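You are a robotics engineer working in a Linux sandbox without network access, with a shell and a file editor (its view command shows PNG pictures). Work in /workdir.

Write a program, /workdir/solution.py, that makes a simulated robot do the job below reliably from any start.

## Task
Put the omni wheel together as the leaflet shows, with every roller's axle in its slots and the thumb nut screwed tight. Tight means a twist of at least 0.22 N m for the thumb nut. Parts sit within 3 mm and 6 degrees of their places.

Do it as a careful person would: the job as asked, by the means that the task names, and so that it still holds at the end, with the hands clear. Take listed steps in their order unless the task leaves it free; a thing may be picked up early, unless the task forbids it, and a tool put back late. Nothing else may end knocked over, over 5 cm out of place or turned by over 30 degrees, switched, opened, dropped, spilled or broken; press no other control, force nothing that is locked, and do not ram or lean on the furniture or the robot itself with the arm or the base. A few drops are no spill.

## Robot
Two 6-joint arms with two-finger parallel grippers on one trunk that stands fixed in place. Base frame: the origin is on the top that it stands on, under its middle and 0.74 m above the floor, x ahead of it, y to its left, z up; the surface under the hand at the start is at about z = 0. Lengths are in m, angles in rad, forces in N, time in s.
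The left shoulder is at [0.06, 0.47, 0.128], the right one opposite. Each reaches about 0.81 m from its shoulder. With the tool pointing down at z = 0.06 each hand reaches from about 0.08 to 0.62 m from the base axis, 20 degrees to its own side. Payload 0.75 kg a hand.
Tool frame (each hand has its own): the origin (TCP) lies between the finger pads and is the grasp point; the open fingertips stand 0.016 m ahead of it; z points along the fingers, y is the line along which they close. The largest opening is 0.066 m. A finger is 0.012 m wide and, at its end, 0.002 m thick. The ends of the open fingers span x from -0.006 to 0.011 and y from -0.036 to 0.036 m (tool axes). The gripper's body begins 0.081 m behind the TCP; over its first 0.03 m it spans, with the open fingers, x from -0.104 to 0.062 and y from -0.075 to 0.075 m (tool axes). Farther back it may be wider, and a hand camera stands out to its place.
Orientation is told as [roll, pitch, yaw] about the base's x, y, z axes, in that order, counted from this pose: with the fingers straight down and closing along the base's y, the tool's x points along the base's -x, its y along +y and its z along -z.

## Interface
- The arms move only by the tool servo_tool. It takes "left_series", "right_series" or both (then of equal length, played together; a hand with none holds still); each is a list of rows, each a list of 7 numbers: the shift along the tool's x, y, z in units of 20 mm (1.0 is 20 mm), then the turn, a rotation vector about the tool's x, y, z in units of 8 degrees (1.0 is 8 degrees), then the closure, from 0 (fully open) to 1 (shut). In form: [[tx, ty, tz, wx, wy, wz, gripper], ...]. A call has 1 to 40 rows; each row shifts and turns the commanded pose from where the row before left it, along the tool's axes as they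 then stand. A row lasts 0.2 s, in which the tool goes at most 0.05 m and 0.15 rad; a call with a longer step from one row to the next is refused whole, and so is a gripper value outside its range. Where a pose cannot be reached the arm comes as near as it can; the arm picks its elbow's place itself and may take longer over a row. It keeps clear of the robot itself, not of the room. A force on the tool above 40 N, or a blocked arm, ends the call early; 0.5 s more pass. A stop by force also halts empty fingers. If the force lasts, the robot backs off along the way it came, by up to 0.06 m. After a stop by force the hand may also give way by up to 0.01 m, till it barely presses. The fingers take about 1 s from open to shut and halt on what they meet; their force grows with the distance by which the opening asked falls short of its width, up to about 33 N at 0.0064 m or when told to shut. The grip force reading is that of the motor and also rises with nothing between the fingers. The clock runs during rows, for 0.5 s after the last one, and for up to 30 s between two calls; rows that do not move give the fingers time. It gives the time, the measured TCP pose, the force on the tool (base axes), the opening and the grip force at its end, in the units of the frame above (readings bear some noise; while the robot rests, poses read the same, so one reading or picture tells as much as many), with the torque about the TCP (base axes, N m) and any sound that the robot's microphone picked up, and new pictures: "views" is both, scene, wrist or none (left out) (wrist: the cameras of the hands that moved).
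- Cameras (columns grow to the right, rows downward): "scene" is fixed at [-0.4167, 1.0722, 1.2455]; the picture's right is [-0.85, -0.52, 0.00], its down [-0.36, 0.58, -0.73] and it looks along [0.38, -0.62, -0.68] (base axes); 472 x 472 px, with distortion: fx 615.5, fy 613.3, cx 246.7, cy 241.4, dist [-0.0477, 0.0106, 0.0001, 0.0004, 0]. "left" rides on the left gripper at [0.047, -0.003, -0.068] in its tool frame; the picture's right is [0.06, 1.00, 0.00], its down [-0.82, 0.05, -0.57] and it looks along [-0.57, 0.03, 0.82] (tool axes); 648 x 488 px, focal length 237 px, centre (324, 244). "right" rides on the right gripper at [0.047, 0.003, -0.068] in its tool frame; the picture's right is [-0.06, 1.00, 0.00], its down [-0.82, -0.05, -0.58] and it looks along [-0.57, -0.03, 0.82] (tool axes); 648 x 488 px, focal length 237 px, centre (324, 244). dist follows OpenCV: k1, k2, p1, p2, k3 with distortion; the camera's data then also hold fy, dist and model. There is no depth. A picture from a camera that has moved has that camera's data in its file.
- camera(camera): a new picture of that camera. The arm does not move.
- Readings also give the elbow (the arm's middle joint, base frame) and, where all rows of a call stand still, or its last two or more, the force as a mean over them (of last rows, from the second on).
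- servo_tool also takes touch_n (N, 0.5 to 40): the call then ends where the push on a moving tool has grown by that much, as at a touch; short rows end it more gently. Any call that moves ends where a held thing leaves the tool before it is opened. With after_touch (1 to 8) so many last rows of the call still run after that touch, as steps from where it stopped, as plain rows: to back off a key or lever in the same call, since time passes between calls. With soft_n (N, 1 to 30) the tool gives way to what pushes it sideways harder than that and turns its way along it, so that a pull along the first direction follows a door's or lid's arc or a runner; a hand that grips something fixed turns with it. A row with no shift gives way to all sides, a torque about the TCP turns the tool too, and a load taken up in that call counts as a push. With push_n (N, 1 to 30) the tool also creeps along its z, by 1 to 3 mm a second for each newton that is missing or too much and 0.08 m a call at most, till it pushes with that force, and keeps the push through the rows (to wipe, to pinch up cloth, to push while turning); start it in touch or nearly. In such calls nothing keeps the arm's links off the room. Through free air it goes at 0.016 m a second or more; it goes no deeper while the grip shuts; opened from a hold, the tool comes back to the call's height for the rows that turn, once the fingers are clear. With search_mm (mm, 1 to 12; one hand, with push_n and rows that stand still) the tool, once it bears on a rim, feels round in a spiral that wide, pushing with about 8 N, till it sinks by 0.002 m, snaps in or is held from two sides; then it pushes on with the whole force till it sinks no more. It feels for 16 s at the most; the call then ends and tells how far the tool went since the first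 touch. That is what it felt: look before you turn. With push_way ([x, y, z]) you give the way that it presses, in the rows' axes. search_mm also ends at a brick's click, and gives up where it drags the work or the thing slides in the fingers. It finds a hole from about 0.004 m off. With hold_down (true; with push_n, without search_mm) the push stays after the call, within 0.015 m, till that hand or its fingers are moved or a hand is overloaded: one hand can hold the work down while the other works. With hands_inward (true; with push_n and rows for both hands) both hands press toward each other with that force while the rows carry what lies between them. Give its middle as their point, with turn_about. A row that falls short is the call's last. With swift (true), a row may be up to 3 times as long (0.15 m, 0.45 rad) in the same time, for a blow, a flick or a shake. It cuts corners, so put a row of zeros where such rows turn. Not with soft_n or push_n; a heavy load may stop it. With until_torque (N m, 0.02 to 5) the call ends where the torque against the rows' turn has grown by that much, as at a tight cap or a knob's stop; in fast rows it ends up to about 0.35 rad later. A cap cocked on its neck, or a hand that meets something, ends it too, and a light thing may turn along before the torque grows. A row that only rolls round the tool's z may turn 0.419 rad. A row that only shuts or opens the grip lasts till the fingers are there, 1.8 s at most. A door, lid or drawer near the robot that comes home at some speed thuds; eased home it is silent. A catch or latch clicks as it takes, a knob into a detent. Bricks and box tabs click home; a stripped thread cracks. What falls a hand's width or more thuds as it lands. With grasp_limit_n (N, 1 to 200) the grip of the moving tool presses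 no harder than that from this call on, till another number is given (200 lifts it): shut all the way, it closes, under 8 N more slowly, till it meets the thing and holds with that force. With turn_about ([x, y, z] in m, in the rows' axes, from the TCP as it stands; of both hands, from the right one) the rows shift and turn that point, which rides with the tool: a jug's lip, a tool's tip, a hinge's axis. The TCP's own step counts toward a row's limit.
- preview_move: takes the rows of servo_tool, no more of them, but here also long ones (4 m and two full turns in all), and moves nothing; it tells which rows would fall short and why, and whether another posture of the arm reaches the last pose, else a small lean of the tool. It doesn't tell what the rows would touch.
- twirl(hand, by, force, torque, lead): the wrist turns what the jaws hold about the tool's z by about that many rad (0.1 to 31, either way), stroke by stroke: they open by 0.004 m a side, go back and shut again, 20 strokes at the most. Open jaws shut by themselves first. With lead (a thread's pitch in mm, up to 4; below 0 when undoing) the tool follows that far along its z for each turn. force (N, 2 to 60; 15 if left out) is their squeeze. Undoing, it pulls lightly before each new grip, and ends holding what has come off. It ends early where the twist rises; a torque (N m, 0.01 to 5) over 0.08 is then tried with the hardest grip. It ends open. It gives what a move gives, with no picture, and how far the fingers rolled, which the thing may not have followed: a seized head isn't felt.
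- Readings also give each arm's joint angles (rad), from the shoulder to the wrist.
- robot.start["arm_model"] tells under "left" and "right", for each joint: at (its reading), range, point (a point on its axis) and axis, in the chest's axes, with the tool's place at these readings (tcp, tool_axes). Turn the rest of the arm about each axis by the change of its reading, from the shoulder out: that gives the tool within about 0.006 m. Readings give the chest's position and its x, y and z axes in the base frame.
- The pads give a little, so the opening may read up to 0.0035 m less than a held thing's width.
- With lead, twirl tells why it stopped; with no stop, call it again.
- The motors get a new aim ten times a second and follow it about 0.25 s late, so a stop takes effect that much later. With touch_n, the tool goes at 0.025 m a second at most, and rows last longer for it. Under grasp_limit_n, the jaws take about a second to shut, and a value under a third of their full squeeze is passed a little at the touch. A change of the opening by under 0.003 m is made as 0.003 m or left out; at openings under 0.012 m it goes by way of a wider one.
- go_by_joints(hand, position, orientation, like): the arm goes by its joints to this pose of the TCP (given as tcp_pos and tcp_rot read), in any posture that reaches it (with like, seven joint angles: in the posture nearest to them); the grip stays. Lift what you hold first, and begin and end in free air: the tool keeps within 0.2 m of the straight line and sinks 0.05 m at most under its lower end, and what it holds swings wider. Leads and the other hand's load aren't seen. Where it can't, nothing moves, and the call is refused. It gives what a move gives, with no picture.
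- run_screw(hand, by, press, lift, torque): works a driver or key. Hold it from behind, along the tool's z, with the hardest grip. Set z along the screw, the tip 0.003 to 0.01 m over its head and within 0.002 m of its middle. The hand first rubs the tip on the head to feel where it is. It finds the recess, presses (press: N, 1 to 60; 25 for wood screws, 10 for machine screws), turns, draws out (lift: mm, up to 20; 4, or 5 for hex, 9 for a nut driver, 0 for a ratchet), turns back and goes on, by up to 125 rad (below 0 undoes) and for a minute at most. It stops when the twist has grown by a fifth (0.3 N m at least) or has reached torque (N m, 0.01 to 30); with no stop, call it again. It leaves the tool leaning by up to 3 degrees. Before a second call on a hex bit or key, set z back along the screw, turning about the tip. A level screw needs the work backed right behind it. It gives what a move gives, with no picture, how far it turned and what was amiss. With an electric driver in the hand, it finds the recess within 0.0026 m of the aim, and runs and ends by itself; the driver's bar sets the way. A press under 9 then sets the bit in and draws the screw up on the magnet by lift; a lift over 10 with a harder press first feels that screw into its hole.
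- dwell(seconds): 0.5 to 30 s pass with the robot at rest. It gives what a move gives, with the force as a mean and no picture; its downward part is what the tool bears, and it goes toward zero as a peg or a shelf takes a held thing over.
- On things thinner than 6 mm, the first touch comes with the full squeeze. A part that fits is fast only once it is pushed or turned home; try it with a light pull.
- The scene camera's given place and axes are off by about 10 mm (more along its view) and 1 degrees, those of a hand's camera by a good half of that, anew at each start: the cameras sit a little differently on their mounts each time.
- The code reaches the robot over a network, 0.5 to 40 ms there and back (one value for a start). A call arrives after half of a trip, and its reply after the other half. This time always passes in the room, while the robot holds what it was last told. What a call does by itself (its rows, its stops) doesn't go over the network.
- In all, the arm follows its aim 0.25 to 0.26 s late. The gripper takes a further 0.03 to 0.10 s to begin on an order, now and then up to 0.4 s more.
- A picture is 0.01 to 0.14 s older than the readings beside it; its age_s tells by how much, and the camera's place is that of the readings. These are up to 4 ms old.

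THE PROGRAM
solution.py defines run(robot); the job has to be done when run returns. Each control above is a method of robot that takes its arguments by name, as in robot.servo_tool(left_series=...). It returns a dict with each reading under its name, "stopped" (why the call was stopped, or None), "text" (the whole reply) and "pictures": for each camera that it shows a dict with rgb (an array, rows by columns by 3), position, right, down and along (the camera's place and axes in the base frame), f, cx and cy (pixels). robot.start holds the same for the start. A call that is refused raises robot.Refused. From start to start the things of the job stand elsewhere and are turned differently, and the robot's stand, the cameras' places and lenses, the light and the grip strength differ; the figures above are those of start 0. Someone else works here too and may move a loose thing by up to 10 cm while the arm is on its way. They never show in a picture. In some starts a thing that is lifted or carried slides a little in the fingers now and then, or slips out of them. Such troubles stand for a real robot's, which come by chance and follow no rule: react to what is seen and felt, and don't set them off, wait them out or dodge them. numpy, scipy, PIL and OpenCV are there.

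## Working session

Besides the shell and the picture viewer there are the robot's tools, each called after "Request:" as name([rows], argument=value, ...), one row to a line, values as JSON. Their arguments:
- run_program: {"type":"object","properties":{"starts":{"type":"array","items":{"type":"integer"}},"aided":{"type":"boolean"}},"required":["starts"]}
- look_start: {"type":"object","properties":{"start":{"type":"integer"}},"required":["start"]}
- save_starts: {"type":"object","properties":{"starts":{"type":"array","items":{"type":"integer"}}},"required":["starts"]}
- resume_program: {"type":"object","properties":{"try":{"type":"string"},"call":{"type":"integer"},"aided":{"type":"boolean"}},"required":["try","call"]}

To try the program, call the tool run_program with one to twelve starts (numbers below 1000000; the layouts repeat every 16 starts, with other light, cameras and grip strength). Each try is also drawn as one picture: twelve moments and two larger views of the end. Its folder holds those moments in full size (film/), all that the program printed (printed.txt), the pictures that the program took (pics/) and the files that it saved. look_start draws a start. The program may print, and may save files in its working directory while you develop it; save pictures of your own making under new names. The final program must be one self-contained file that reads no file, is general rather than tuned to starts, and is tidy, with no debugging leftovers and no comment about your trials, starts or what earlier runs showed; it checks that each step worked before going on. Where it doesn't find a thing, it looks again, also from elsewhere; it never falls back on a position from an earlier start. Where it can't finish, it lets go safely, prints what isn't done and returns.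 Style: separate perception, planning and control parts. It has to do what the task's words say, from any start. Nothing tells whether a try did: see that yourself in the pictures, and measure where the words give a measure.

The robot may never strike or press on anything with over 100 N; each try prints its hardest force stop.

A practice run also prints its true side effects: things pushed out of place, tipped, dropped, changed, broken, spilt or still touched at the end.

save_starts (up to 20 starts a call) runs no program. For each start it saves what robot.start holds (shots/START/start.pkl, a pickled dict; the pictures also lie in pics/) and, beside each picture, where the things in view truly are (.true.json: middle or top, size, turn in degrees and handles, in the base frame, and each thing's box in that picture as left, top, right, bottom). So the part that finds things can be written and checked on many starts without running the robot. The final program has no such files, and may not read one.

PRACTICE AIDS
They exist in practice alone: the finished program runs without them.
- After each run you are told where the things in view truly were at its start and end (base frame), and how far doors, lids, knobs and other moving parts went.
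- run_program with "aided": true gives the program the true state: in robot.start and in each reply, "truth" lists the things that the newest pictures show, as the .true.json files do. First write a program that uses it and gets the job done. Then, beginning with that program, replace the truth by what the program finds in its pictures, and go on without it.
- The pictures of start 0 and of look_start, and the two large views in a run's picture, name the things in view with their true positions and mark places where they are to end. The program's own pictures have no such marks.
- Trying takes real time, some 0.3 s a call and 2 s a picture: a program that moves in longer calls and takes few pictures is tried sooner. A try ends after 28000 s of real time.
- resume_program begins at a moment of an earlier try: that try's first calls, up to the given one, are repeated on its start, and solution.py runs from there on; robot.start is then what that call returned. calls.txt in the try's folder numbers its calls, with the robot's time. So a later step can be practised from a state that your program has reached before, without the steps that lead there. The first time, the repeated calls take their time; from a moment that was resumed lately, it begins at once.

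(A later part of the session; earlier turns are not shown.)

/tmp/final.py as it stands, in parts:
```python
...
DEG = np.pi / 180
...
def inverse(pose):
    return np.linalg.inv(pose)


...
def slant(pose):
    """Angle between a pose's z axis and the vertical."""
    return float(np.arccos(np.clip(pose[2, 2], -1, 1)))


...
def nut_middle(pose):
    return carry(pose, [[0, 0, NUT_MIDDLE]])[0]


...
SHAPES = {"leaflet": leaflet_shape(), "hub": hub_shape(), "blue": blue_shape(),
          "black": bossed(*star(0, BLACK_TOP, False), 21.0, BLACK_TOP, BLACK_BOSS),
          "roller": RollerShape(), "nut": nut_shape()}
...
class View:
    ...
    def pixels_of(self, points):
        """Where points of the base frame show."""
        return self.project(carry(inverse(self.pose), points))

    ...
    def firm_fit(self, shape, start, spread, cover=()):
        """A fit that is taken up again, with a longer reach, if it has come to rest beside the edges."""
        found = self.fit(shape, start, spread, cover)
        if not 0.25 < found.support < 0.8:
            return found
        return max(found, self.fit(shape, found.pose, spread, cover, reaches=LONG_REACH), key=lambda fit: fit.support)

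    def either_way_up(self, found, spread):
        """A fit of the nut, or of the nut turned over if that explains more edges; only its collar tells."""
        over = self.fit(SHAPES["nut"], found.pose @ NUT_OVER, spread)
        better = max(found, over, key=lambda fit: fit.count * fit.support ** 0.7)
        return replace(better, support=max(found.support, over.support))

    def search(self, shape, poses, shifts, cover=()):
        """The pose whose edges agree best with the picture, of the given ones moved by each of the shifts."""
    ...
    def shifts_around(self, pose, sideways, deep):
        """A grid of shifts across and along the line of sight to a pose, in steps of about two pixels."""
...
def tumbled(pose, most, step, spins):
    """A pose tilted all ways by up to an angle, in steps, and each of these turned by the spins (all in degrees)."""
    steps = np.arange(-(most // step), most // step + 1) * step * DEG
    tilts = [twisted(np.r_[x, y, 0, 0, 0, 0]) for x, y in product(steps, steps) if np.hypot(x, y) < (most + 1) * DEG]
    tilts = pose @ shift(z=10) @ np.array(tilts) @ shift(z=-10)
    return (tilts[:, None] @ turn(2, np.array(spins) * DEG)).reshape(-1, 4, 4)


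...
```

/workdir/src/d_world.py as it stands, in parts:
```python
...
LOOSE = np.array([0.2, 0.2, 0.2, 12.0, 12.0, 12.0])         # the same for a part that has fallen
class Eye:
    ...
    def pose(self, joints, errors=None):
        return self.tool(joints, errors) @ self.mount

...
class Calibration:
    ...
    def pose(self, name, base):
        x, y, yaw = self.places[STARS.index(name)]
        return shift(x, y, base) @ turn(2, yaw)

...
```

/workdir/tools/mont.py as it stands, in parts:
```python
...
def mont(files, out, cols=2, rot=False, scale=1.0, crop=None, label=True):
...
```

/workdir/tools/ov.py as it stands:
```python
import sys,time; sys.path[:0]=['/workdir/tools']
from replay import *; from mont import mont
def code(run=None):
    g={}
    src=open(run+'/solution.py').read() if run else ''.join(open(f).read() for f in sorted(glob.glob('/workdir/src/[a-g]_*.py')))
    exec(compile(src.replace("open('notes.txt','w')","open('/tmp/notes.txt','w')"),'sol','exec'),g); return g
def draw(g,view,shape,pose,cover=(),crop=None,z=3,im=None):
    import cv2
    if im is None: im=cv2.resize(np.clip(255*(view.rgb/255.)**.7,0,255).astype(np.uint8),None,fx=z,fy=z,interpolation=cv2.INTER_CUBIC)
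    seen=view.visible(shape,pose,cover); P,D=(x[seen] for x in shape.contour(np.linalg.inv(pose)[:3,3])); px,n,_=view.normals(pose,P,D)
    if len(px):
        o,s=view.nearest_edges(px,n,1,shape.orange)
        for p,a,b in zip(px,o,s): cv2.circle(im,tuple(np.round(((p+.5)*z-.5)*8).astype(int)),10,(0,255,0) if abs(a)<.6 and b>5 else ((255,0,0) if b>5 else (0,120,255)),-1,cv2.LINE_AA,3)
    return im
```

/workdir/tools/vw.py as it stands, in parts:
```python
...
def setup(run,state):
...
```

Request:
run_program(starts=[412,413,414,415,416,417,418,419,420,421,422,423])

```text
start 412: the program ran to its end; ended at 922 s after 469 calls; force stops 0; side effects: none; picture: runs/036_start412/film.png
truly, at the start (base frame, m): wheel hub middle [0.191, -0.004, 0.042], turned 116.0 degrees; blue hub plate middle [0.454, 0.311, 0.021], turned 7.0 degrees; black hub plate middle [0.151, -0.301, 0.012], turned 91.0 degrees; roller middle [0.132, 0.163, 0.021], turned -7.0 degrees; roller middle [0.189, 0.156, 0.021], turned -7.0 degrees; roller middle [0.247, 0.149, 0.021], turned -7.0 degrees; roller middle [0.305, 0.142, 0.021], turned 173.0 degrees; roller middle [0.363, 0.136, 0.021], turned 173.0 degrees; roller middle [0.219, -0.164, 0.021], turned 4.0 degrees; roller middle [0.277, -0.16, 0.021], turned 4.0 degrees; roller middle [0.335, -0.156, 0.021], turned 4.0 degrees; roller middle [0.393, -0.152, 0.021], turned -176.0 degrees; roller middle [0.451, -0.148, 0.021], turned -176.0 degrees; thumb nut middle [0.431, -0.066, 0.007], turned 34.0 degrees; roller holder middle [0.335, -0.156, 0.011], turned -86.0 degrees; roller holder middle [0.247, 0.149, 0.011], turned -97.0 degrees
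truly, at the end (base frame, m): wheel hub middle [0.191, -0.003, 0.042], turned 108.0 degrees; blue hub plate middle [0.191, -0.002, 0.039], turned -36.0 degrees; black hub plate middle [0.189, -0.002, 0.06], turned 0.0 degrees; roller middle [0.207, 0.048, 0.045], turned -108.0 degrees; roller middle [0.242, -0.001, 0.045], turned 0.0 degrees; roller middle [0.233, 0.029, 0.015], turned -144.0 degrees; roller middle [0.175, 0.048, 0.015], turned -72.0 degrees; roller middle [0.149, 0.028, 0.045], turned -36.0 degrees; roller middle [0.139, -0.001, 0.015], turned 0.0 degrees; roller middle [0.206, -0.051, 0.045], turned 108.0 degrees; roller middle [0.149, -0.032, 0.045], turned -144.0 degrees; thumb nut middle [0.191, -0.001, 0.079], turned 41.0 degrees; roller holder middle [0.334, -0.157, 0.011], turned -86.0 degrees; roller holder middle [0.245, 0.152, 0.011], turned -97.0 degrees
The wheel is assembled and its nut is tight.
469 922s END real 2333

start 413: the program ran to its end; ended at 960 s after 510 calls; force stops 0; side effects: none; picture: runs/036_start413/film.png
truly, at the start (base frame, m): wheel hub middle [0.367, -0.017, 0.042], turned -91.0 degrees; blue hub plate middle [0.17, 0.268, 0.021], turned -45.0 degrees; black hub plate middle [0.208, -0.332, 0.012], turned 110.0 degrees; roller middle [0.139, 0.128, 0.021], turned -4.0 degrees; roller middle [0.197, 0.124, 0.021], turned -4.0 degrees; roller middle [0.255, 0.12, 0.021], turned -4.0 degrees; roller middle [0.314, 0.116, 0.021], turned 176.0 degrees; roller middle [0.372, 0.112, 0.021], turned 176.0 degrees; roller middle [0.155, -0.178, 0.021], turned -5.0 degrees; roller middle [0.213, -0.183, 0.021], turned -5.0 degrees; roller middle [0.271, -0.188, 0.021], turned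 -5.0 degrees; roller middle [0.329, -0.193, 0.021], turned 175.0 degrees; roller middle [0.387, -0.198, 0.021], turned 175.0 degrees; thumb nut middle [0.391, -0.334, 0.007], turned -5.0 degrees; roller holder middle [0.271, -0.188, 0.011], turned -95.0 degrees; roller holder middle [0.255, 0.12, 0.011], turned -94.0 degrees
truly, at the end (base frame, m): wheel hub middle [0.238, -0.003, 0.042], turned -99.0 degrees; blue hub plate middle [0.238, -0.005, 0.039], turned -171.0 degrees; black hub plate middle [0.236, -0.005, 0.06], turned 9.0 degrees; roller middle [0.246, 0.046, 0.045], turned -99.0 degrees; roller middle [0.192, 0.019, 0.045], turned -27.0 degrees; roller middle [0.214, 0.042, 0.015], turned -63.0 degrees; roller middle [0.289, 0.003, 0.045], turned -171.0 degrees; roller middle [0.23, -0.056, 0.015], turned 81.0 degrees; roller middle [0.284, -0.028, 0.015], turned -27.0 degrees; roller middle [0.186, -0.013, 0.015], turned 9.0 degrees; roller middle [0.262, -0.051, 0.045], turned 117.0 degrees; roller middle [0.202, -0.041, 0.045], turned -135.0 degrees; thumb nut middle [0.238, -0.005, 0.079], turned 32.0 degrees; roller holder middle [0.269, -0.188, 0.011], turned -95.0 degrees; roller holder middle [0.255, 0.122, 0.011], turned -94.0 degrees
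The wheel is assembled and its nut is tight.
510 960s END real 2551

start 414: the program ran to its end; ended at 989 s after 528 calls; force stops 0; side effects: none; picture: runs/036_start414/film.png
truly, at the start (base frame, m): wheel hub middle [0.363, 0.005, 0.042], turned -58.0 degrees; blue hub plate middle [0.359, 0.327, 0.021], turned 0.0 degrees; black hub plate middle [0.222, -0.319, 0.012], turned 123.0 degrees; roller middle [0.164, 0.14, 0.021], turned 3.0 degrees; roller middle [0.222, 0.144, 0.021], turned 3.0 degrees; roller middle [0.28, 0.147, 0.021], turned 3.0 degrees; roller middle [0.339, 0.151, 0.021], turned -177.0 degrees; roller middle [0.397, 0.154, 0.021], turned -177.0 degrees; roller middle [0.202, -0.137, 0.021], turned -4.0 degrees; roller middle [0.26, -0.141, 0.021], turned -4.0 degrees; roller middle [0.318, -0.145, 0.021], turned -4.0 degrees; roller middle [0.377, -0.149, 0.021], turned 176.0 degrees; roller middle [0.435, -0.152, 0.021], turned 176.0 degrees; roller holder middle [0.318, -0.145, 0.011], turned -94.0 degrees; roller holder middle [0.28, 0.147, 0.011], turned -87.0 degrees; wheel leaflet middle [0.594, 0.006, 0.133], turned -86.0 degrees
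truly, at the end (base frame, m): wheel hub middle [0.263, 0.026, 0.042], turned -69.0 degrees; blue hub plate middle [0.263, 0.024, 0.039], turned -69.0 degrees; black hub plate middle [0.264, 0.026, 0.06], turned -105.0 degrees; roller middle [0.276, 0.075, 0.015], turned -104.0 degrees; roller middle [0.303, 0.057, 0.045], turned -141.0 degrees; roller middle [0.315, 0.028, 0.015], turned -177.0 degrees; roller middle [0.244, 0.072, 0.045], turned -69.0 degrees; roller middle [0.219, 0.052, 0.015], turned -32.0 degrees; roller middle [0.211, 0.021, 0.045], turned 3.0 degrees; roller middle [0.251, -0.026, 0.045], turned 76.0 degrees; roller middle [0.282, -0.024, 0.015], turned -68.0 degrees; roller middle [0.223, -0.009, 0.015], turned 40.0 degrees; roller middle [0.307, -0.004, 0.045], turned 148.0 degrees; thumb nut middle [0.263, 0.025, 0.079], turned -103.0 degrees; roller holder middle [0.279, 0.149, 0.011], turned -86.0 degrees; roller holder middle [0.318, -0.145, 0.011], turned -94.0 degrees
The wheel is assembled and its nut is tight.
528 989s END real 2505

start 415: the program ran to its end; ended at 927 s after 501 calls; force stops 0; side effects: none; picture: runs/036_start415/film.png
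truly, at the start (base frame, m): wheel hub middle [0.34, -0.027, 0.042], turned -104.0 degrees; blue hub plate middle [0.252, 0.342, 0.021], turned 9.0 degrees; black hub plate middle [0.15, -0.295, 0.012], turned 87.0 degrees; roller middle [0.146, 0.146, 0.021], turned -5.0 degrees; roller middle [0.204, 0.141, 0.021], turned -5.0 degrees; roller middle [0.261, 0.136, 0.021], turned -5.0 degrees; roller middle [0.32, 0.131, 0.021], turned 175.0 degrees; roller middle [0.378, 0.126, 0.021], turned 175.0 degrees; roller middle [0.204, -0.161, 0.021], turned 1.0 degrees; roller middle [0.262, -0.16, 0.021], turned 1.0 degrees; roller middle [0.32, -0.159, 0.021], turned 1.0 degrees; roller middle [0.379, -0.158, 0.021], turned -179.0 degrees; roller middle [0.437, -0.157, 0.021], turned -179.0 degrees; thumb nut middle [0.201, -0.042, 0.007], turned 20.0 degrees; roller holder middle [0.262, 0.136, 0.011], turned -95.0 degrees; roller holder middle [0.32, -0.159, 0.011], turned -89.0 degrees
truly, at the end (base frame, m): wheel hub middle [0.342, -0.022, 0.042], turned -115.0 degrees; blue hub plate middle [0.341, -0.023, 0.039], turned -115.0 degrees; black hub plate middle [0.342, -0.022, 0.06], turned -151.0 degrees; roller middle [0.363, 0.024, 0.045], turned 65.0 degrees; roller middle [0.303, 0.012, 0.045], turned -42.0 degrees; roller middle [0.393, -0.029, 0.045], turned 173.0 degrees; roller middle [0.319, -0.071, 0.015], turned 65.0 degrees; roller middle [0.296, -0.048, 0.045], turned 29.0 degrees; roller middle [0.379, -0.058, 0.015], turned -43.0 degrees; roller middle [0.289, -0.017, 0.015], turned -7.0 degrees; roller middle [0.351, -0.074, 0.045], turned 101.0 degrees; thumb nut middle [0.341, -0.023, 0.079], turned 76.0 degrees; roller holder middle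 [0.32, -0.159, 0.011], turned -89.0 degrees; roller holder middle [0.261, 0.137, 0.011], turned -95.0 degrees
The wheel is assembled and its nut is tight.
501 927s END real 2395

start 416: the program ran to its end; ended at 951 s after 503 calls; force stops 0; side effects: none; picture: runs/036_start416/film.png
truly, at the start (base frame, m): wheel hub middle [0.317, -0.014, 0.042], turned -173.0 degrees; blue hub plate middle [0.287, 0.349, 0.021], turned 148.0 degrees; black hub plate middle [0.08, -0.213, 0.012], turned -62.0 degrees; roller middle [0.214, 0.187, 0.021], turned 4.0 degrees; roller middle [0.272, 0.191, 0.021], turned 4.0 degrees; roller middle [0.329, 0.194, 0.021], turned 4.0 degrees; roller middle [0.388, 0.198, 0.021], turned -176.0 degrees; roller middle [0.446, 0.201, 0.021], turned -176.0 degrees; roller middle [0.215, -0.169, 0.021], turned 2.0 degrees; roller middle [0.273, -0.167, 0.021], turned 2.0 degrees; roller middle [0.331, -0.164, 0.021], turned 2.0 degrees; roller middle [0.39, -0.162, 0.021], turned -178.0 degrees; roller middle [0.448, -0.16, 0.021], turned -178.0 degrees; thumb nut middle [0.32, -0.253, 0.007], turned -168.0 degrees; roller holder middle [0.331, -0.164, 0.011], turned -88.0 degrees; roller holder middle [0.33, 0.194, 0.011], turned -86.0 degrees
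truly, at the end (base frame, m): wheel hub middle [0.32, -0.006, 0.042], turned 178.0 degrees; blue hub plate middle [0.318, -0.006, 0.039], turned 179.0 degrees; black hub plate middle [0.317, -0.007, 0.06], turned -1.0 degrees; roller middle [0.336, 0.043, 0.045], turned 71.0 degrees; roller middle [0.277, 0.025, 0.045], turned -37.0 degrees; roller middle [0.37, -0.008, 0.045], turned 178.0 degrees; roller middle [0.301, -0.055, 0.015], turned 69.0 degrees; roller middle [0.266, -0.005, 0.015], turned -2.0 degrees; roller middle [0.276, -0.036, 0.045], turned 35.0 degrees; roller middle [0.36, -0.038, 0.015], turned 142.0 degrees; roller middle [0.333, -0.056, 0.045], turned 107.0 degrees; thumb nut middle [0.318, -0.006, 0.079], turned -149.0 degrees; roller holder middle [0.329, 0.195, 0.011], turned -87.0 degrees; roller holder middle [0.331, -0.166, 0.011], turned -87.0 degrees
The wheel is assembled and its nut is tight.
503 951s END real 2574

start 417: the program ran to its end; ended at 1063 s after 567 calls; force stops 0; side effects: none; picture: runs/036_start417/film.png
truly, at the start (base frame, m): wheel hub middle [0.32, 0.078, 0.042], turned 59.0 degrees; blue hub plate middle [0.337, 0.41, 0.021], turned 142.0 degrees; black hub plate middle [0.253, -0.268, 0.012], turned -87.0 degrees; roller middle [0.204, 0.243, 0.021], turned 3.0 degrees; roller middle [0.262, 0.245, 0.021], turned 3.0 degrees; roller middle [0.32, 0.248, 0.021], turned 3.0 degrees; roller middle [0.378, 0.251, 0.021], turned -177.0 degrees; roller middle [0.436, 0.254, 0.021], turned -177.0 degrees; roller middle [0.152, -0.1, 0.021], turned 2.0 degrees; roller middle [0.21, -0.098, 0.021], turned 2.0 degrees; roller middle [0.268, -0.096, 0.021], turned 2.0 degrees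; roller middle [0.327, -0.094, 0.021], turned -178.0 degrees; roller middle [0.385, -0.091, 0.021], turned -178.0 degrees; thumb nut middle [0.461, -0.178, 0.007], turned -178.0 degrees; roller holder middle [0.268, -0.096, 0.011], turned -88.0 degrees; roller holder middle [0.32, 0.248, 0.011], turned -87.0 degrees
truly, at the end (base frame, m): wheel hub middle [0.325, 0.075, 0.042], turned 49.0 degrees; blue hub plate middle [0.326, 0.076, 0.039], turned 121.0 degrees; black hub plate middle [0.325, 0.077, 0.06], turned -59.0 degrees; roller middle [0.331, 0.127, 0.045], turned 85.0 degrees; roller middle [0.278, 0.097, 0.045], turned -23.0 degrees; roller middle [0.374, 0.056, 0.015], turned -23.0 degrees; roller middle [0.36, 0.116, 0.015], turned -131.0 degrees; roller middle [0.299, 0.121, 0.015], turned 121.0 degrees; roller middle [0.376, 0.087, 0.045], turned -167.0 degrees; roller middle [0.275, 0.064, 0.015], turned 13.0 degrees; roller middle [0.321, 0.024, 0.015], turned 86.0 degrees; roller middle [0.291, 0.037, 0.045], turned 49.0 degrees; roller middle [0.352, 0.032, 0.045], turned 121.0 degrees; thumb nut middle [0.326, 0.076, 0.079], turned 33.0 degrees; roller holder middle [0.318, 0.249, 0.011], turned -87.0 degrees; roller holder middle [0.269, -0.096, 0.011], turned -88.0 degrees
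The wheel is assembled and its nut is tight.
567 1063s END real 2807

start 418: the program ran to its end; ended at 985 s after 529 calls; force stops 0; side effects: none; picture: runs/036_start418/film.png
truly, at the start (base frame, m): wheel hub middle [0.289, 0.062, 0.042], turned 135.0 degrees; blue hub plate middle [0.313, 0.443, 0.021], turned -11.0 degrees; black hub plate middle [0.525, -0.273, 0.012], turned -2.0 degrees; roller middle [0.182, 0.255, 0.021], turned -3.0 degrees; roller middle [0.24, 0.252, 0.021], turned -3.0 degrees; roller middle [0.297, 0.249, 0.021], turned -3.0 degrees; roller middle [0.356, 0.245, 0.021], turned 177.0 degrees; roller middle [0.414, 0.242, 0.021], turned 177.0 degrees; roller middle [0.187, -0.119, 0.021], turned -5.0 degrees; roller middle [0.245, -0.124, 0.021], turned -5.0 degrees; roller middle [0.303, -0.129, 0.021], turned -5.0 degrees; roller middle [0.361, -0.134, 0.021], turned 175.0 degrees; roller middle [0.419, -0.14, 0.021], turned 175.0 degrees; thumb nut middle [0.499, -0.141, 0.007], turned 8.0 degrees; roller holder middle [0.303, -0.129, 0.011], turned -95.0 degrees; roller holder middle [0.298, 0.249, 0.011], turned -93.0 degrees
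truly, at the end (base frame, m): wheel hub middle [0.297, 0.054, 0.042], turned 122.0 degrees; blue hub plate middle [0.296, 0.055, 0.039], turned -93.0 degrees; black hub plate middle [0.296, 0.054, 0.06], turned 87.0 degrees; roller middle [0.345, 0.036, 0.015], turned 158.0 degrees; roller middle [0.299, 0.107, 0.045], turned -93.0 degrees; roller middle [0.347, 0.069, 0.045], turned 14.0 degrees; roller middle [0.268, 0.099, 0.015], turned -58.0 degrees; roller middle [0.329, 0.096, 0.015], turned -130.0 degrees; roller middle [0.293, 0.003, 0.015], turned 87.0 degrees; roller middle [0.325, 0.012, 0.045], turned -57.0 degrees; roller middle [0.246, 0.042, 0.015], turned 14.0 degrees; roller middle [0.264, 0.015, 0.045], turned 50.0 degrees; roller middle [0.248, 0.074, 0.045], turned -22.0 degrees; thumb nut middle [0.296, 0.056, 0.079], turned 90.0 degrees; roller holder middle [0.295, 0.25, 0.011], turned -93.0 degrees; roller holder middle [0.302, -0.129, 0.011], turned -95.0 degrees
The wheel is assembled and its nut is tight.
529 985s END real 2652

start 419: the program ran to its end; ended at 940 s after 501 calls; force stops 0; side effects: none; picture: runs/036_start419/film.png
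truly, at the start (base frame, m): wheel hub middle [0.271, 0.03, 0.042], turned 69.0 degrees; blue hub plate middle [0.337, 0.447, 0.021], turned 51.0 degrees; black hub plate middle [0.141, -0.314, 0.012], turned -110.0 degrees; roller middle [0.149, 0.243, 0.021], turned 0.0 degrees; roller middle [0.207, 0.243, 0.021], turned 0.0 degrees; roller middle [0.265, 0.243, 0.021], turned 0.0 degrees; roller middle [0.324, 0.242, 0.021], turned 180.0 degrees; roller middle [0.382, 0.242, 0.021], turned 180.0 degrees; roller middle [0.123, -0.156, 0.021], turned 10.0 degrees; roller middle [0.18, -0.146, 0.021], turned 10.0 degrees; roller middle [0.237, -0.136, 0.021], turned 10.0 degrees; roller middle [0.295, -0.125, 0.021], turned -170.0 degrees; roller middle [0.352, -0.115, 0.021], turned -170.0 degrees; thumb nut middle [0.294, -0.347, 0.007], turned -62.0 degrees; wheel leaflet middle [0.564, -0.045, 0.133], turned -90.0 degrees; roller holder middle [0.238, -0.135, 0.011], turned -80.0 degrees
truly, at the end (base frame, m): wheel hub middle [0.27, 0.032, 0.042], turned 61.0 degrees; blue hub plate middle [0.27, 0.033, 0.039], turned -10.0 degrees; black hub plate middle [0.269, 0.032, 0.06], turned 26.0 degrees; roller middle [0.295, 0.079, 0.015], turned -119.0 degrees; roller middle [0.317, 0.056, 0.045], turned -155.0 degrees; roller middle [0.264, 0.084, 0.045], turned -82.0 degrees; roller middle [0.234, 0.07, 0.015], turned -46.0 degrees; roller middle [0.219, 0.042, 0.045], turned -10.0 degrees; roller middle [0.277, -0.019, 0.015], turned -82.0 degrees; roller middle [0.223, 0.011, 0.015], turned 26.0 degrees; roller middle [0.246, -0.013, 0.045], turned 62.0 degrees; roller middle [0.306, -0.005, 0.045], turned 134.0 degrees; thumb nut middle [0.27, 0.033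, 0.079], turned -89.0 degrees; roller holder middle [0.263, 0.244, 0.011], turned -91.0 degrees; roller holder middle [0.236, -0.136, 0.011], turned -80.0 degrees
The wheel is assembled and its nut is tight.
501 940s END real 2490

start 420: the program ran to its end; ended at 1178 s after 586 calls; force stops 0; side effects: none; picture: runs/036_start420/film.png
truly, at the start (base frame, m): wheel hub middle [0.387, 0.028, 0.042], turned -165.0 degrees; blue hub plate middle [0.199, 0.014, 0.021], turned 120.0 degrees; black hub plate middle [0.096, -0.278, 0.012], turned -162.0 degrees; roller middle [0.171, 0.18, 0.021], turned -4.0 degrees; roller middle [0.229, 0.176, 0.021], turned -4.0 degrees; roller middle [0.287, 0.172, 0.021], turned -4.0 degrees; roller middle [0.345, 0.169, 0.021], turned 176.0 degrees; roller middle [0.403, 0.165, 0.021], turned 176.0 degrees; roller middle [0.212, -0.16, 0.021], turned 0.0 degrees; roller middle [0.27, -0.16, 0.021], turned 0.0 degrees; roller middle [0.328, -0.16, 0.021], turned 0.0 degrees; roller middle [0.386, -0.16, 0.021], turned 180.0 degrees; roller middle [0.444, -0.16, 0.021], turned 180.0 degrees; thumb nut middle [0.387, -0.087, 0.007], turned 177.0 degrees; roller holder middle [0.328, -0.16, 0.011], turned -90.0 degrees; roller holder middle [0.287, 0.172, 0.011], turned -94.0 degrees
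truly, at the end (base frame, m): wheel hub middle [0.109, -0.096, 0.042], turned 155.0 degrees; blue hub plate middle [0.108, -0.096, 0.039], turned 84.0 degrees; black hub plate middle [0.109, -0.097, 0.06], turned 120.0 degrees; roller middle [0.114, -0.044, 0.015], turned -97.0 degrees; roller middle [0.057, -0.106, 0.045], turned 12.0 degrees; roller middle [0.143, -0.058, 0.045], turned -132.0 degrees; roller middle [0.082, -0.051, 0.045], turned -60.0 degrees; roller middle [0.155, -0.117, 0.045], turned -24.0 degrees; roller middle [0.061, -0.074, 0.015], turned -25.0 degrees; roller middle [0.103, -0.147, 0.045], turned 84.0 degrees; roller middle [0.073, -0.134, 0.015], turned 47.0 degrees; roller middle [0.134, -0.141, 0.015], turned 120.0 degrees; thumb nut middle [0.108, -0.096, 0.079], turned 49.0 degrees; roller holder middle [0.286, 0.173, 0.011], turned -94.0 degrees; roller holder middle [0.326, -0.161, 0.011], turned -90.0 degrees
Setback: the blue is not where it was
Setback: the roller is not properly in the hand
The wheel is assembled and its nut is tight.
586 1178s END real 2898

start 421: the program ran to its end; ended at 1007 s after 529 calls; force stops 0; side effects: none; picture: runs/036_start421/film.png
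truly, at the start (base frame, m): wheel hub middle [0.324, 0.035, 0.042], turned 171.0 degrees; blue hub plate middle [0.234, 0.404, 0.021], turned 28.0 degrees; black hub plate middle [0.37, -0.349, 0.012], turned -61.0 degrees; roller middle [0.211, 0.187, 0.021], turned 9.0 degrees; roller middle [0.268, 0.196, 0.021], turned 9.0 degrees; roller middle [0.326, 0.205, 0.021], turned 9.0 degrees; roller middle [0.384, 0.214, 0.021], turned -171.0 degrees; roller middle [0.441, 0.224, 0.021], turned -171.0 degrees; roller middle [0.226, -0.117, 0.021], turned -1.0 degrees; roller middle [0.284, -0.118, 0.021], turned -1.0 degrees; roller middle [0.342, -0.119, 0.021], turned -1.0 degrees; roller middle [0.4, -0.12, 0.021], turned 179.0 degrees; roller middle [0.458, -0.121, 0.021], turned 179.0 degrees; thumb nut middle [0.071, -0.094, 0.007], turned -46.0 degrees; roller holder middle [0.342, -0.119, 0.011], turned -91.0 degrees; roller holder middle [0.326, 0.205, 0.011], turned -81.0 degrees
truly, at the end (base frame, m): wheel hub middle [0.327, 0.035, 0.042], turned 162.0 degrees; blue hub plate middle [0.326, 0.035, 0.039], turned -126.0 degrees; black hub plate middle [0.325, 0.035, 0.06], turned 54.0 degrees; roller middle [0.325, 0.088, 0.015], turned -89.0 degrees; roller middle [0.356, 0.077, 0.045], turned 54.0 degrees; roller middle [0.276, 0.051, 0.015], turned -18.0 degrees; roller middle [0.295, 0.077, 0.045], turned 126.0 degrees; roller middle [0.296, -0.007, 0.015], turned 54.0 degrees; roller middle [0.326, -0.016, 0.045], turned 90.0 degrees; roller middle [0.375, 0.02, 0.045], turned -18.0 degrees; roller middle [0.357, -0.006, 0.015], turned 127.0 degrees; roller middle [0.277, 0.019, 0.045], turned -162.0 degrees; thumb nut middle [0.326, 0.035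, 0.079], turned -87.0 degrees; roller holder middle [0.326, 0.205, 0.011], turned -81.0 degrees; roller holder middle [0.341, -0.119, 0.011], turned -91.0 degrees
The wheel is assembled and its nut is tight.
529 1007s END real 2733

start 422: the program ran to its end; ended at 1088 s after 602 calls; force stops 0; side effects: none; picture: runs/036_start422/film.png
truly, at the start (base frame, m): wheel hub middle [0.137, 0.072, 0.042], turned -88.0 degrees; blue hub plate middle [0.35, 0.397, 0.021], turned 43.0 degrees; black hub plate middle [0.021, -0.294, 0.012], turned 11.0 degrees; roller middle [0.121, 0.242, 0.021], turned -2.0 degrees; roller middle [0.179, 0.239, 0.021], turned -2.0 degrees; roller middle [0.237, 0.237, 0.021], turned -2.0 degrees; roller middle [0.296, 0.234, 0.021], turned 178.0 degrees; roller middle [0.354, 0.232, 0.021], turned 178.0 degrees; roller middle [0.101, -0.135, 0.021], turned 14.0 degrees; roller middle [0.157, -0.121, 0.021], turned 14.0 degrees; roller middle [0.213, -0.107, 0.021], turned 14.0 degrees; roller middle [0.27, -0.093, 0.021], turned -166.0 degrees; roller middle [0.326, -0.079, 0.021], turned -166.0 degrees; thumb nut middle [0.313, -0.001, 0.007], turned 174.0 degrees; wheel leaflet middle [0.489, 0.02, 0.133], turned -89.0 degrees; roller holder middle [0.214, -0.107, 0.011], turned -76.0 degrees
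truly, at the end (base frame, m): wheel hub middle [0.245, 0.073, 0.042], turned -86.0 degrees; blue hub plate middle [0.245, 0.072, 0.039], turned -14.0 degrees; black hub plate middle [0.247, 0.072, 0.06], turned 166.0 degrees; roller middle [0.273, 0.116, 0.015], turned -122.0 degrees; roller middle [0.293, 0.091, 0.045], turned 22.0 degrees; roller middle [0.212, 0.112, 0.015], turned -50.0 degrees; roller middle [0.296, 0.059, 0.015], turned 166.0 degrees; roller middle [0.242, 0.124, 0.045], turned -86.0 degrees; roller middle [0.279, 0.032, 0.045], turned -50.0 degrees; roller middle [0.217, 0.028, 0.045], turned 58.0 degrees; roller middle [0.195, 0.085, 0.045], turned -14.0 degrees; roller middle [0.198, 0.052, 0.015], turned 22.0 degrees; roller middle [0.249, 0.021, 0.015], turned 94.0 degrees; thumb nut middle [0.246, 0.072, 0.079], turned -117.0 degrees; roller holder middle [0.237, 0.238, 0.011], turned -93.0 degrees; roller holder middle [0.212, -0.107, 0.011], turned -76.0 degrees
Setback: the left arm was stopped: stopped in row 8 (left hand): the held thing left the tool; the commanded pose is now the measured one
The wheel is assembled and its nut is tight.
602 1088s END real 2913

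start 423: the program ran to its end; ended at 1267 s after 654 calls; force stops 0; side effects: none; picture: runs/036_start423/film.png
truly, at the start (base frame, m): wheel hub middle [0.195, 0.051, 0.042], turned 33.0 degrees; blue hub plate middle [0.251, 0.407, 0.021], turned 6.0 degrees; black hub plate middle [0.129, -0.304, 0.012], turned 68.0 degrees; roller middle [0.072, 0.232, 0.021], turned -6.0 degrees; roller middle [0.129, 0.227, 0.021], turned -6.0 degrees; roller middle [0.187, 0.221, 0.021], turned -6.0 degrees; roller middle [0.246, 0.215, 0.021], turned 174.0 degrees; roller middle [0.303, 0.209, 0.021], turned 174.0 degrees; roller middle [0.17, -0.119, 0.021], turned 8.0 degrees; roller middle [0.228, -0.111, 0.021], turned 8.0 degrees; roller middle [0.285, -0.104, 0.021], turned 8.0 degrees; roller middle [0.344, -0.096, 0.021], turned -172.0 degrees; roller middle [0.401, -0.088, 0.021], turned -172.0 degrees; thumb nut middle [0.487, -0.191, 0.007], turned -25.0 degrees; roller holder middle [0.286, -0.104, 0.011], turned -82.0 degrees; roller holder middle [0.188, 0.221, 0.011], turned -96.0 degrees
truly, at the end (base frame, m): wheel hub middle [0.199, 0.048, 0.042], turned 14.0 degrees; blue hub plate middle [0.201, 0.048, 0.039], turned 14.0 degrees; black hub plate middle [0.201, 0.05, 0.06], turned -94.0 degrees; roller middle [0.204, 0.1, 0.015], turned -94.0 degrees; roller middle [0.234, 0.088, 0.045], turned -130.0 degrees; roller middle [0.251, 0.061, 0.015], turned -167.0 degrees; roller middle [0.173, 0.092, 0.045], turned -58.0 degrees; roller middle [0.152, 0.067, 0.015], turned -22.0 degrees; roller middle [0.228, 0.004, 0.015], turned 122.0 degrees; roller middle [0.249, 0.029, 0.045], turned -21.0 degrees; roller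 middle [0.167, 0.008, 0.015], turned 50.0 degrees; roller middle [0.15, 0.036, 0.045], turned 14.0 degrees; roller middle [0.198, -0.004, 0.045], turned -94.0 degrees; thumb nut middle [0.2, 0.048, 0.079], turned 159.0 degrees; roller holder middle [0.187, 0.221, 0.011], turned -96.0 degrees; roller holder middle [0.284, -0.11, 0.011], turned -84.0 degrees
Setback: the left arm was stopped: stopped in row 8 (left hand): the held thing left the tool; the commanded pose is now the measured one
Setback: the nut lies the other way up
Setback: the fingers do not get down to the nut
Setback: the nut lies the other way up
The wheel is assembled and its nut is tight.
654 1266s END real 3012
```

```bash
cd /workdir/runs; for r in 036_start*; do echo -n "${r: -3}: fr $(grep friction $r/notes.txt | cut -d' ' -f4 | tr '\n' ' ') tw "; grep " twist " $r/notes.txt | awk '{printf "%s ", $5}' | rev | cut -c1-60 | rev; done; for r in 420 422 423; do echo == $r; grep -B4 -A0 SETBACK 036_start$r/notes.txt | cut -c1-140; done; grep -E "rescue|pick nut|fallen parts|load nut" 036_start423/notes.txt | cut -c1-120
```

```text
412: fr 0.04  tw 413: fr 0.00  tw 414: fr 0.05  tw 415: fr 0.03  tw 416: fr 0.02  tw 417: fr 0.04  tw 418: fr 0.04  tw 419: fr 0.03  tw 420: fr 0.00  tw 421: fr 0.02  tw 422: fr 0.04  tw 423: fr 0.06  tw == 420
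173 338s roller  0.98/84
173 338s seated [-0.1  0.8 -0.2]deg [ 0.3  0.  -0.8]
173 338s next blue right 0.41 True
177 355s star blue 0.12/67
177 355s SETBACK the blue is not where it was
--
239 476s roller  0.94/82
241 481s pick roller [-0.1  0.1  0. ]deg [0.3 0.1 1. ]
245 491s star blue 0.89/351
247 495s load roller 0.46/23
247 495s SETBACK the roller is not properly in the hand
== 422
170 322s seated [ 0.1 -0.7  0.5]deg [-0.3  0.5 -0.7]
170 322s next blue left 0.29 True
175 336s star blue 0.91/523
180 342s pick blue [ 0.1 -0.1 -0.1]deg [-0.3 -0.1  0.2]
183 347s SETBACK the left arm was stopped: stopped in row 8 (left hand): the held thing left the tool; the commanded pose is now the measure
== 423
336 658s nut  0.98/61
336 658s next nut left 0.51 True
341 672s nut  0.81/82
342 675s pick nut [ 0. -0.  0.]deg [-0.5 -0.2  0.9]
346 682s SETBACK the left arm was stopped: stopped in row 8 (left hand): the held thing left the tool; the commanded pose is now the measure
--
375 729s survey [] set()
375 729s fallen parts {}
375 729s next nut left 2.32 False
378 740s nut  0.71/105
378 740s SETBACK the nut lies the other way up
381 748s fallen nut 0.56/76
381 748s rescue nut left 5.82 [369.1 -49.8  24. ] 171.24
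384 752s fallen nut 0.59/66
392 763s pick nut [-0.1 -3.8 -1.3]deg [-0.6  2.6 -3.9]
392 763s SETBACK the fingers do not get down to the nut
--
421 816s survey [] set()
421 816s fallen parts {}
421 816s next nut right 2.72 True
424 827s nut  0.78/115
424 827s SETBACK the nut lies the other way up
30 46s fallen parts {}
324 636s pick nut [ 0.3  0.  -0.2]deg [-0.   0.3 -0.3]
328 646s load nut 0.98/58
342 675s pick nut [ 0. -0.  0.]deg [-0.5 -0.2  0.9]
375 729s fallen parts {}
381 748s rescue nut left 5.82 [369.1 -49.8  24. ] 171.24
392 763s pick nut [-0.1 -3.8 -1.3]deg [-0.6  2.6 -3.9]
421 816s fallen parts {}
429 844s rescue nut left 6.20 [378.4 -36.3  14.7] 177.75
433 852s pick nut [ 0.  -0.1 -0.4]deg [-0.7 -0.4  0.2]
438 868s load nut 0.88/84
446 890s rescue nut left 5.05 [339.6 308.1  16.4] 89.98
453 901s pick nut [0.1 0.3 0. ]deg [ 0.1 -0.3  1. ]
457 914s load nut 0.79/66
494 978s fallen parts {}
503 996s pick nut [ 0.   0.2 -0.1]deg [ 0.5 -0.1  0.9]
507 1009s load nut 0.78/59bash: rev: command not found
bash: rev: command not found
bash: rev: command not found
bash: rev: command not found
bash: rev: command not found
bash: rev: command not found
bash: rev: command not found
bash: rev: command not found
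bash: rev: command not found
bash: rev: command not found
bash: rev: command not found
bash: rev: command not found
bash: rev: command not found
bash: rev: command not found
bash: rev: command not found
bash: rev: command not found
bash: rev: command not found
bash: rev: command not found
bash: rev: command not found
bash: rev: command not found
bash: rev: command not found
bash: rev: command not found
bash: rev: command not found
bash: rev: command not found
```

View /workdir/runs/036_start423/film.png

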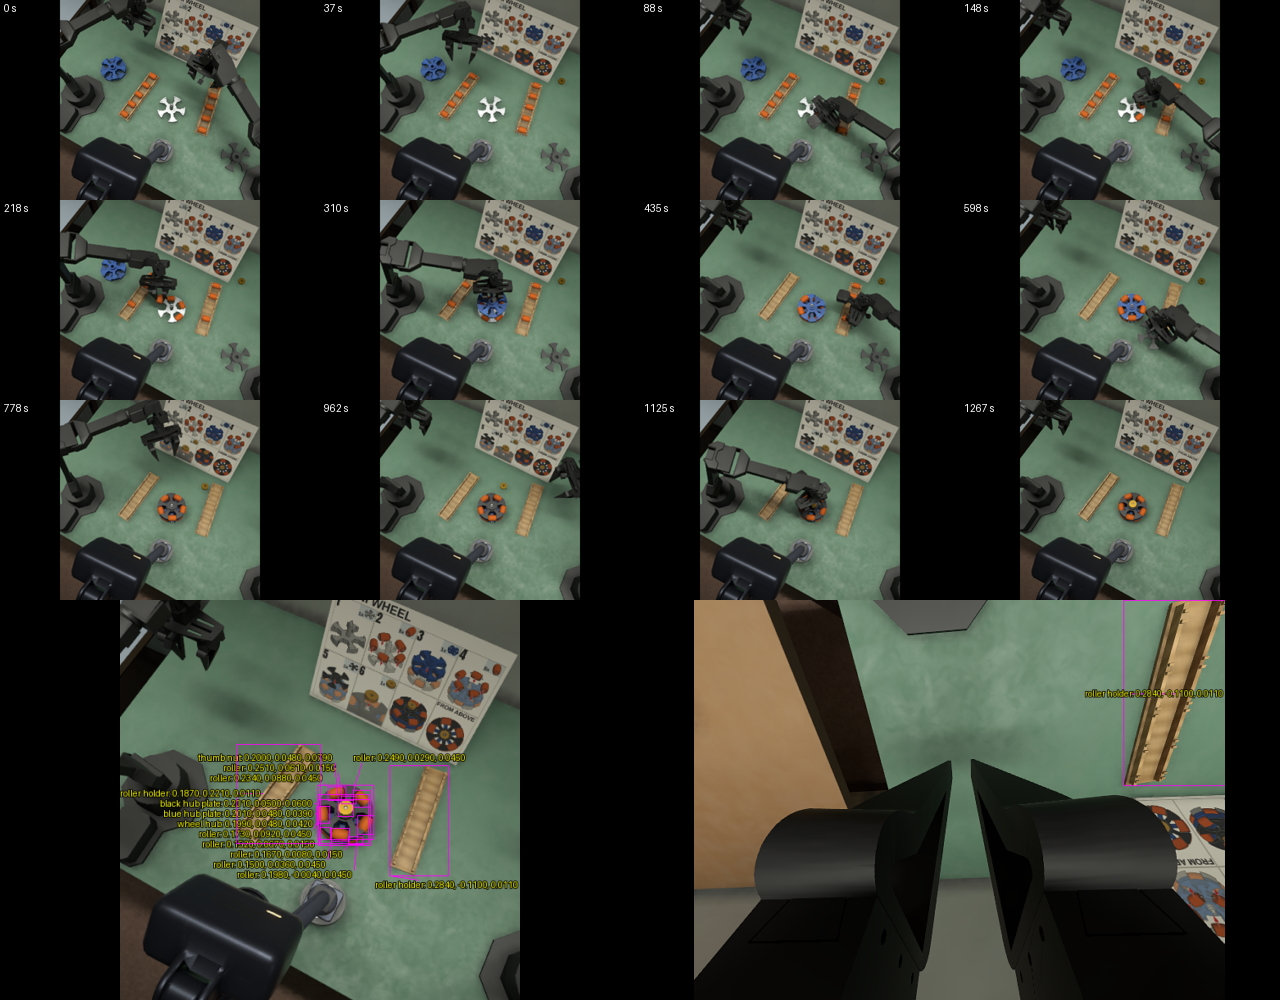

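```bash
cd /workdir/runs; for r in 036_start*; do echo -n "${r: -3}: "; grep " twist " $r/notes.txt | tail -9 | awk '{printf "%s(%s) ", $5,$6}'; grep " gap " $r/notes.txt | tail -1 | cut -d' ' -f4; done; cd ../tools; cat > t_z.py <<'E'
from vw import *
ims=[]; run='036_start423'; S=SHAPES['nut']
w,eyes,views=setup(run,380); p=w.pose('nut'); print(nut_middle(p),slant(p)/DEG)
for c in (381,384):
    v=views(c,c)[0]
    for G in (tumbled(p,12,6,(0,-6,6)),tumbled(p,0,6,(0,-10,10)),p[None]):
        turned=inverse(v.pose)@G; s=v.search(S,turned,v.shifts_around(turned[0],12,12)); f=v.either_way_up(v.firm_fit(S,s,LOOSE),LOOSE); q=v.pose@f.pose
        print(c,f.support,f.count,nut_middle(v.pose@s),nut_middle(q),slant(q)/DEG)
        px=v.pixels_of(nut_middle(p)[None])[0].astype(int)*3; im=cv2.copyMakeBorder(draw(g,v,S,f.pose),200,200,200,200,0); ims.append(im[px[1]+50:px[1]+350,px[0]+50:px[0]+350])
w,eyes,views=setup('036_start420',241); v=views(247,247)[0]; ims.append(cv2.resize(v.rgb[130:430,170:470],(300,300)))
mont(ims,'/workdir/view/a.png',4)
E
python3 t_z.py; grep -A14 "247 495s SETBACK" ../runs/036_start420/notes.txt | grep -v "star \|roller  " | head; grep -E "^2[6-9][0-9] .*(load|slid|seated)" ../runs/036_start420/notes.txt | head -5
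```

```text
412: 0.03(32.30) 0.02(32.30) 0.02(32.30) 0.05(32.30) 0.13(32.30) 0.26(32.30) 0.29(32.30) 0.31(32.30) 0.32(32.30) 0.32
413: 0.08(32.10) 0.07(32.10) 0.09(32.10) 0.12(32.10) 0.25(32.10) 0.26(32.10) 0.25(32.10) 0.30(32.10) 0.37(32.10) 0.29
414: -0.01(32.10) 0.08(32.10) 0.21(32.10) 0.19(32.10) 0.20(32.10) 0.28(32.10) 0.29(32.10) 0.28(32.10) 0.39(32.10) 0.67
415: 0.06(32.20) 0.01(32.20) 0.10(32.20) 0.19(32.20) 0.31(32.20) 0.28(32.20) 0.28(32.20) 0.33(32.20) 0.37(32.20) -0.02
416: 0.08(32.00) 0.06(32.00) 0.07(32.00) 0.06(32.00) 0.06(32.00) 0.11(32.00) 0.16(32.00) 0.29(32.00) 0.35(32.00) 0.24
417: 0.06(32.10) 0.04(32.10) 0.03(32.10) -0.00(32.10) 0.13(32.10) 0.21(32.10) 0.31(32.10) 0.29(32.10) 0.35(32.10) 0.23
418: 0.03(32.10) 0.05(32.10) 0.01(32.10) 0.02(32.10) 0.12(32.10) 0.25(32.10) 0.24(32.10) 0.32(32.20) 0.42(32.20) 0.30
419: 0.05(32.10) 0.04(32.10) 0.08(32.10) 0.11(32.10) 0.20(32.10) 0.22(32.10) 0.17(32.10) 0.33(32.10) 0.34(32.10) 0.98
420: -0.01(32.20) 0.04(32.20) 0.03(32.20) 0.11(32.20) 0.11(32.20) 0.22(32.20) 0.19(32.20) 0.27(32.20) 0.35(32.20) 0.10
421: 0.04(32.30) 0.04(32.30) 0.05(32.30) 0.14(32.30) 0.26(32.30) 0.33(32.30) 0.28(32.30) 0.32(32.30) 0.33(32.60) 0.31
422: 0.28(32.20) 0.30(32.50) 0.22(32.50) 0.25(32.80) 0.01(32.50) 0.33(32.20) 0.27(32.50) 0.30(32.80) 0.22(33.10) 0.34
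423: 0.07(32.20) -0.04(32.20) 0.11(32.20) 0.22(32.20) 0.24(32.20) 0.23(32.20) 0.27(32.20) 0.32(32.20) 0.36(32.20) 0.28
[378.7 -37.1   5.1] 179.01544676449575
381 0.5588235294117647 76 [371.8 -51.7  14.8] [368.4 -48.6  15.1] 171.23521655212733
381 0.8085106382978723 114 [378.7 -40.8   3. ] [378.2 -36.8   4.4] 179.81262713639998
381 0.8321167883211679 114 [378.7 -40.8   3. ] [378.3 -37.2   4.3] 179.87494827039947
384 0.5892857142857143 66 [372.8 -47.8  15.4] [362.5 -54.6  14.6] 173.47394317891863
384 0.8156028368794326 115 [378.7 -33.2   6. ] [378.2 -36.8   4.7] 179.75769223867292
384 0.8188405797101449 113 [378.7 -37.1   5.1] [378.3 -37.    4.6] 179.93092699396502
247 495s SETBACK the roller is not properly in the hand
276 560s load roller 0.88/44
276 560s slid [-0.  -2.8  0.2]deg [ 0.1 -0.   0.7]
284 575s seated [-0.  -0.7 -0.2]deg [-0.   0.5 -1. ]
294 598s load roller 0.90/55
294 598s slid [-0.   1.8  0. ]deg [-0.   0.2 -0.3]
```

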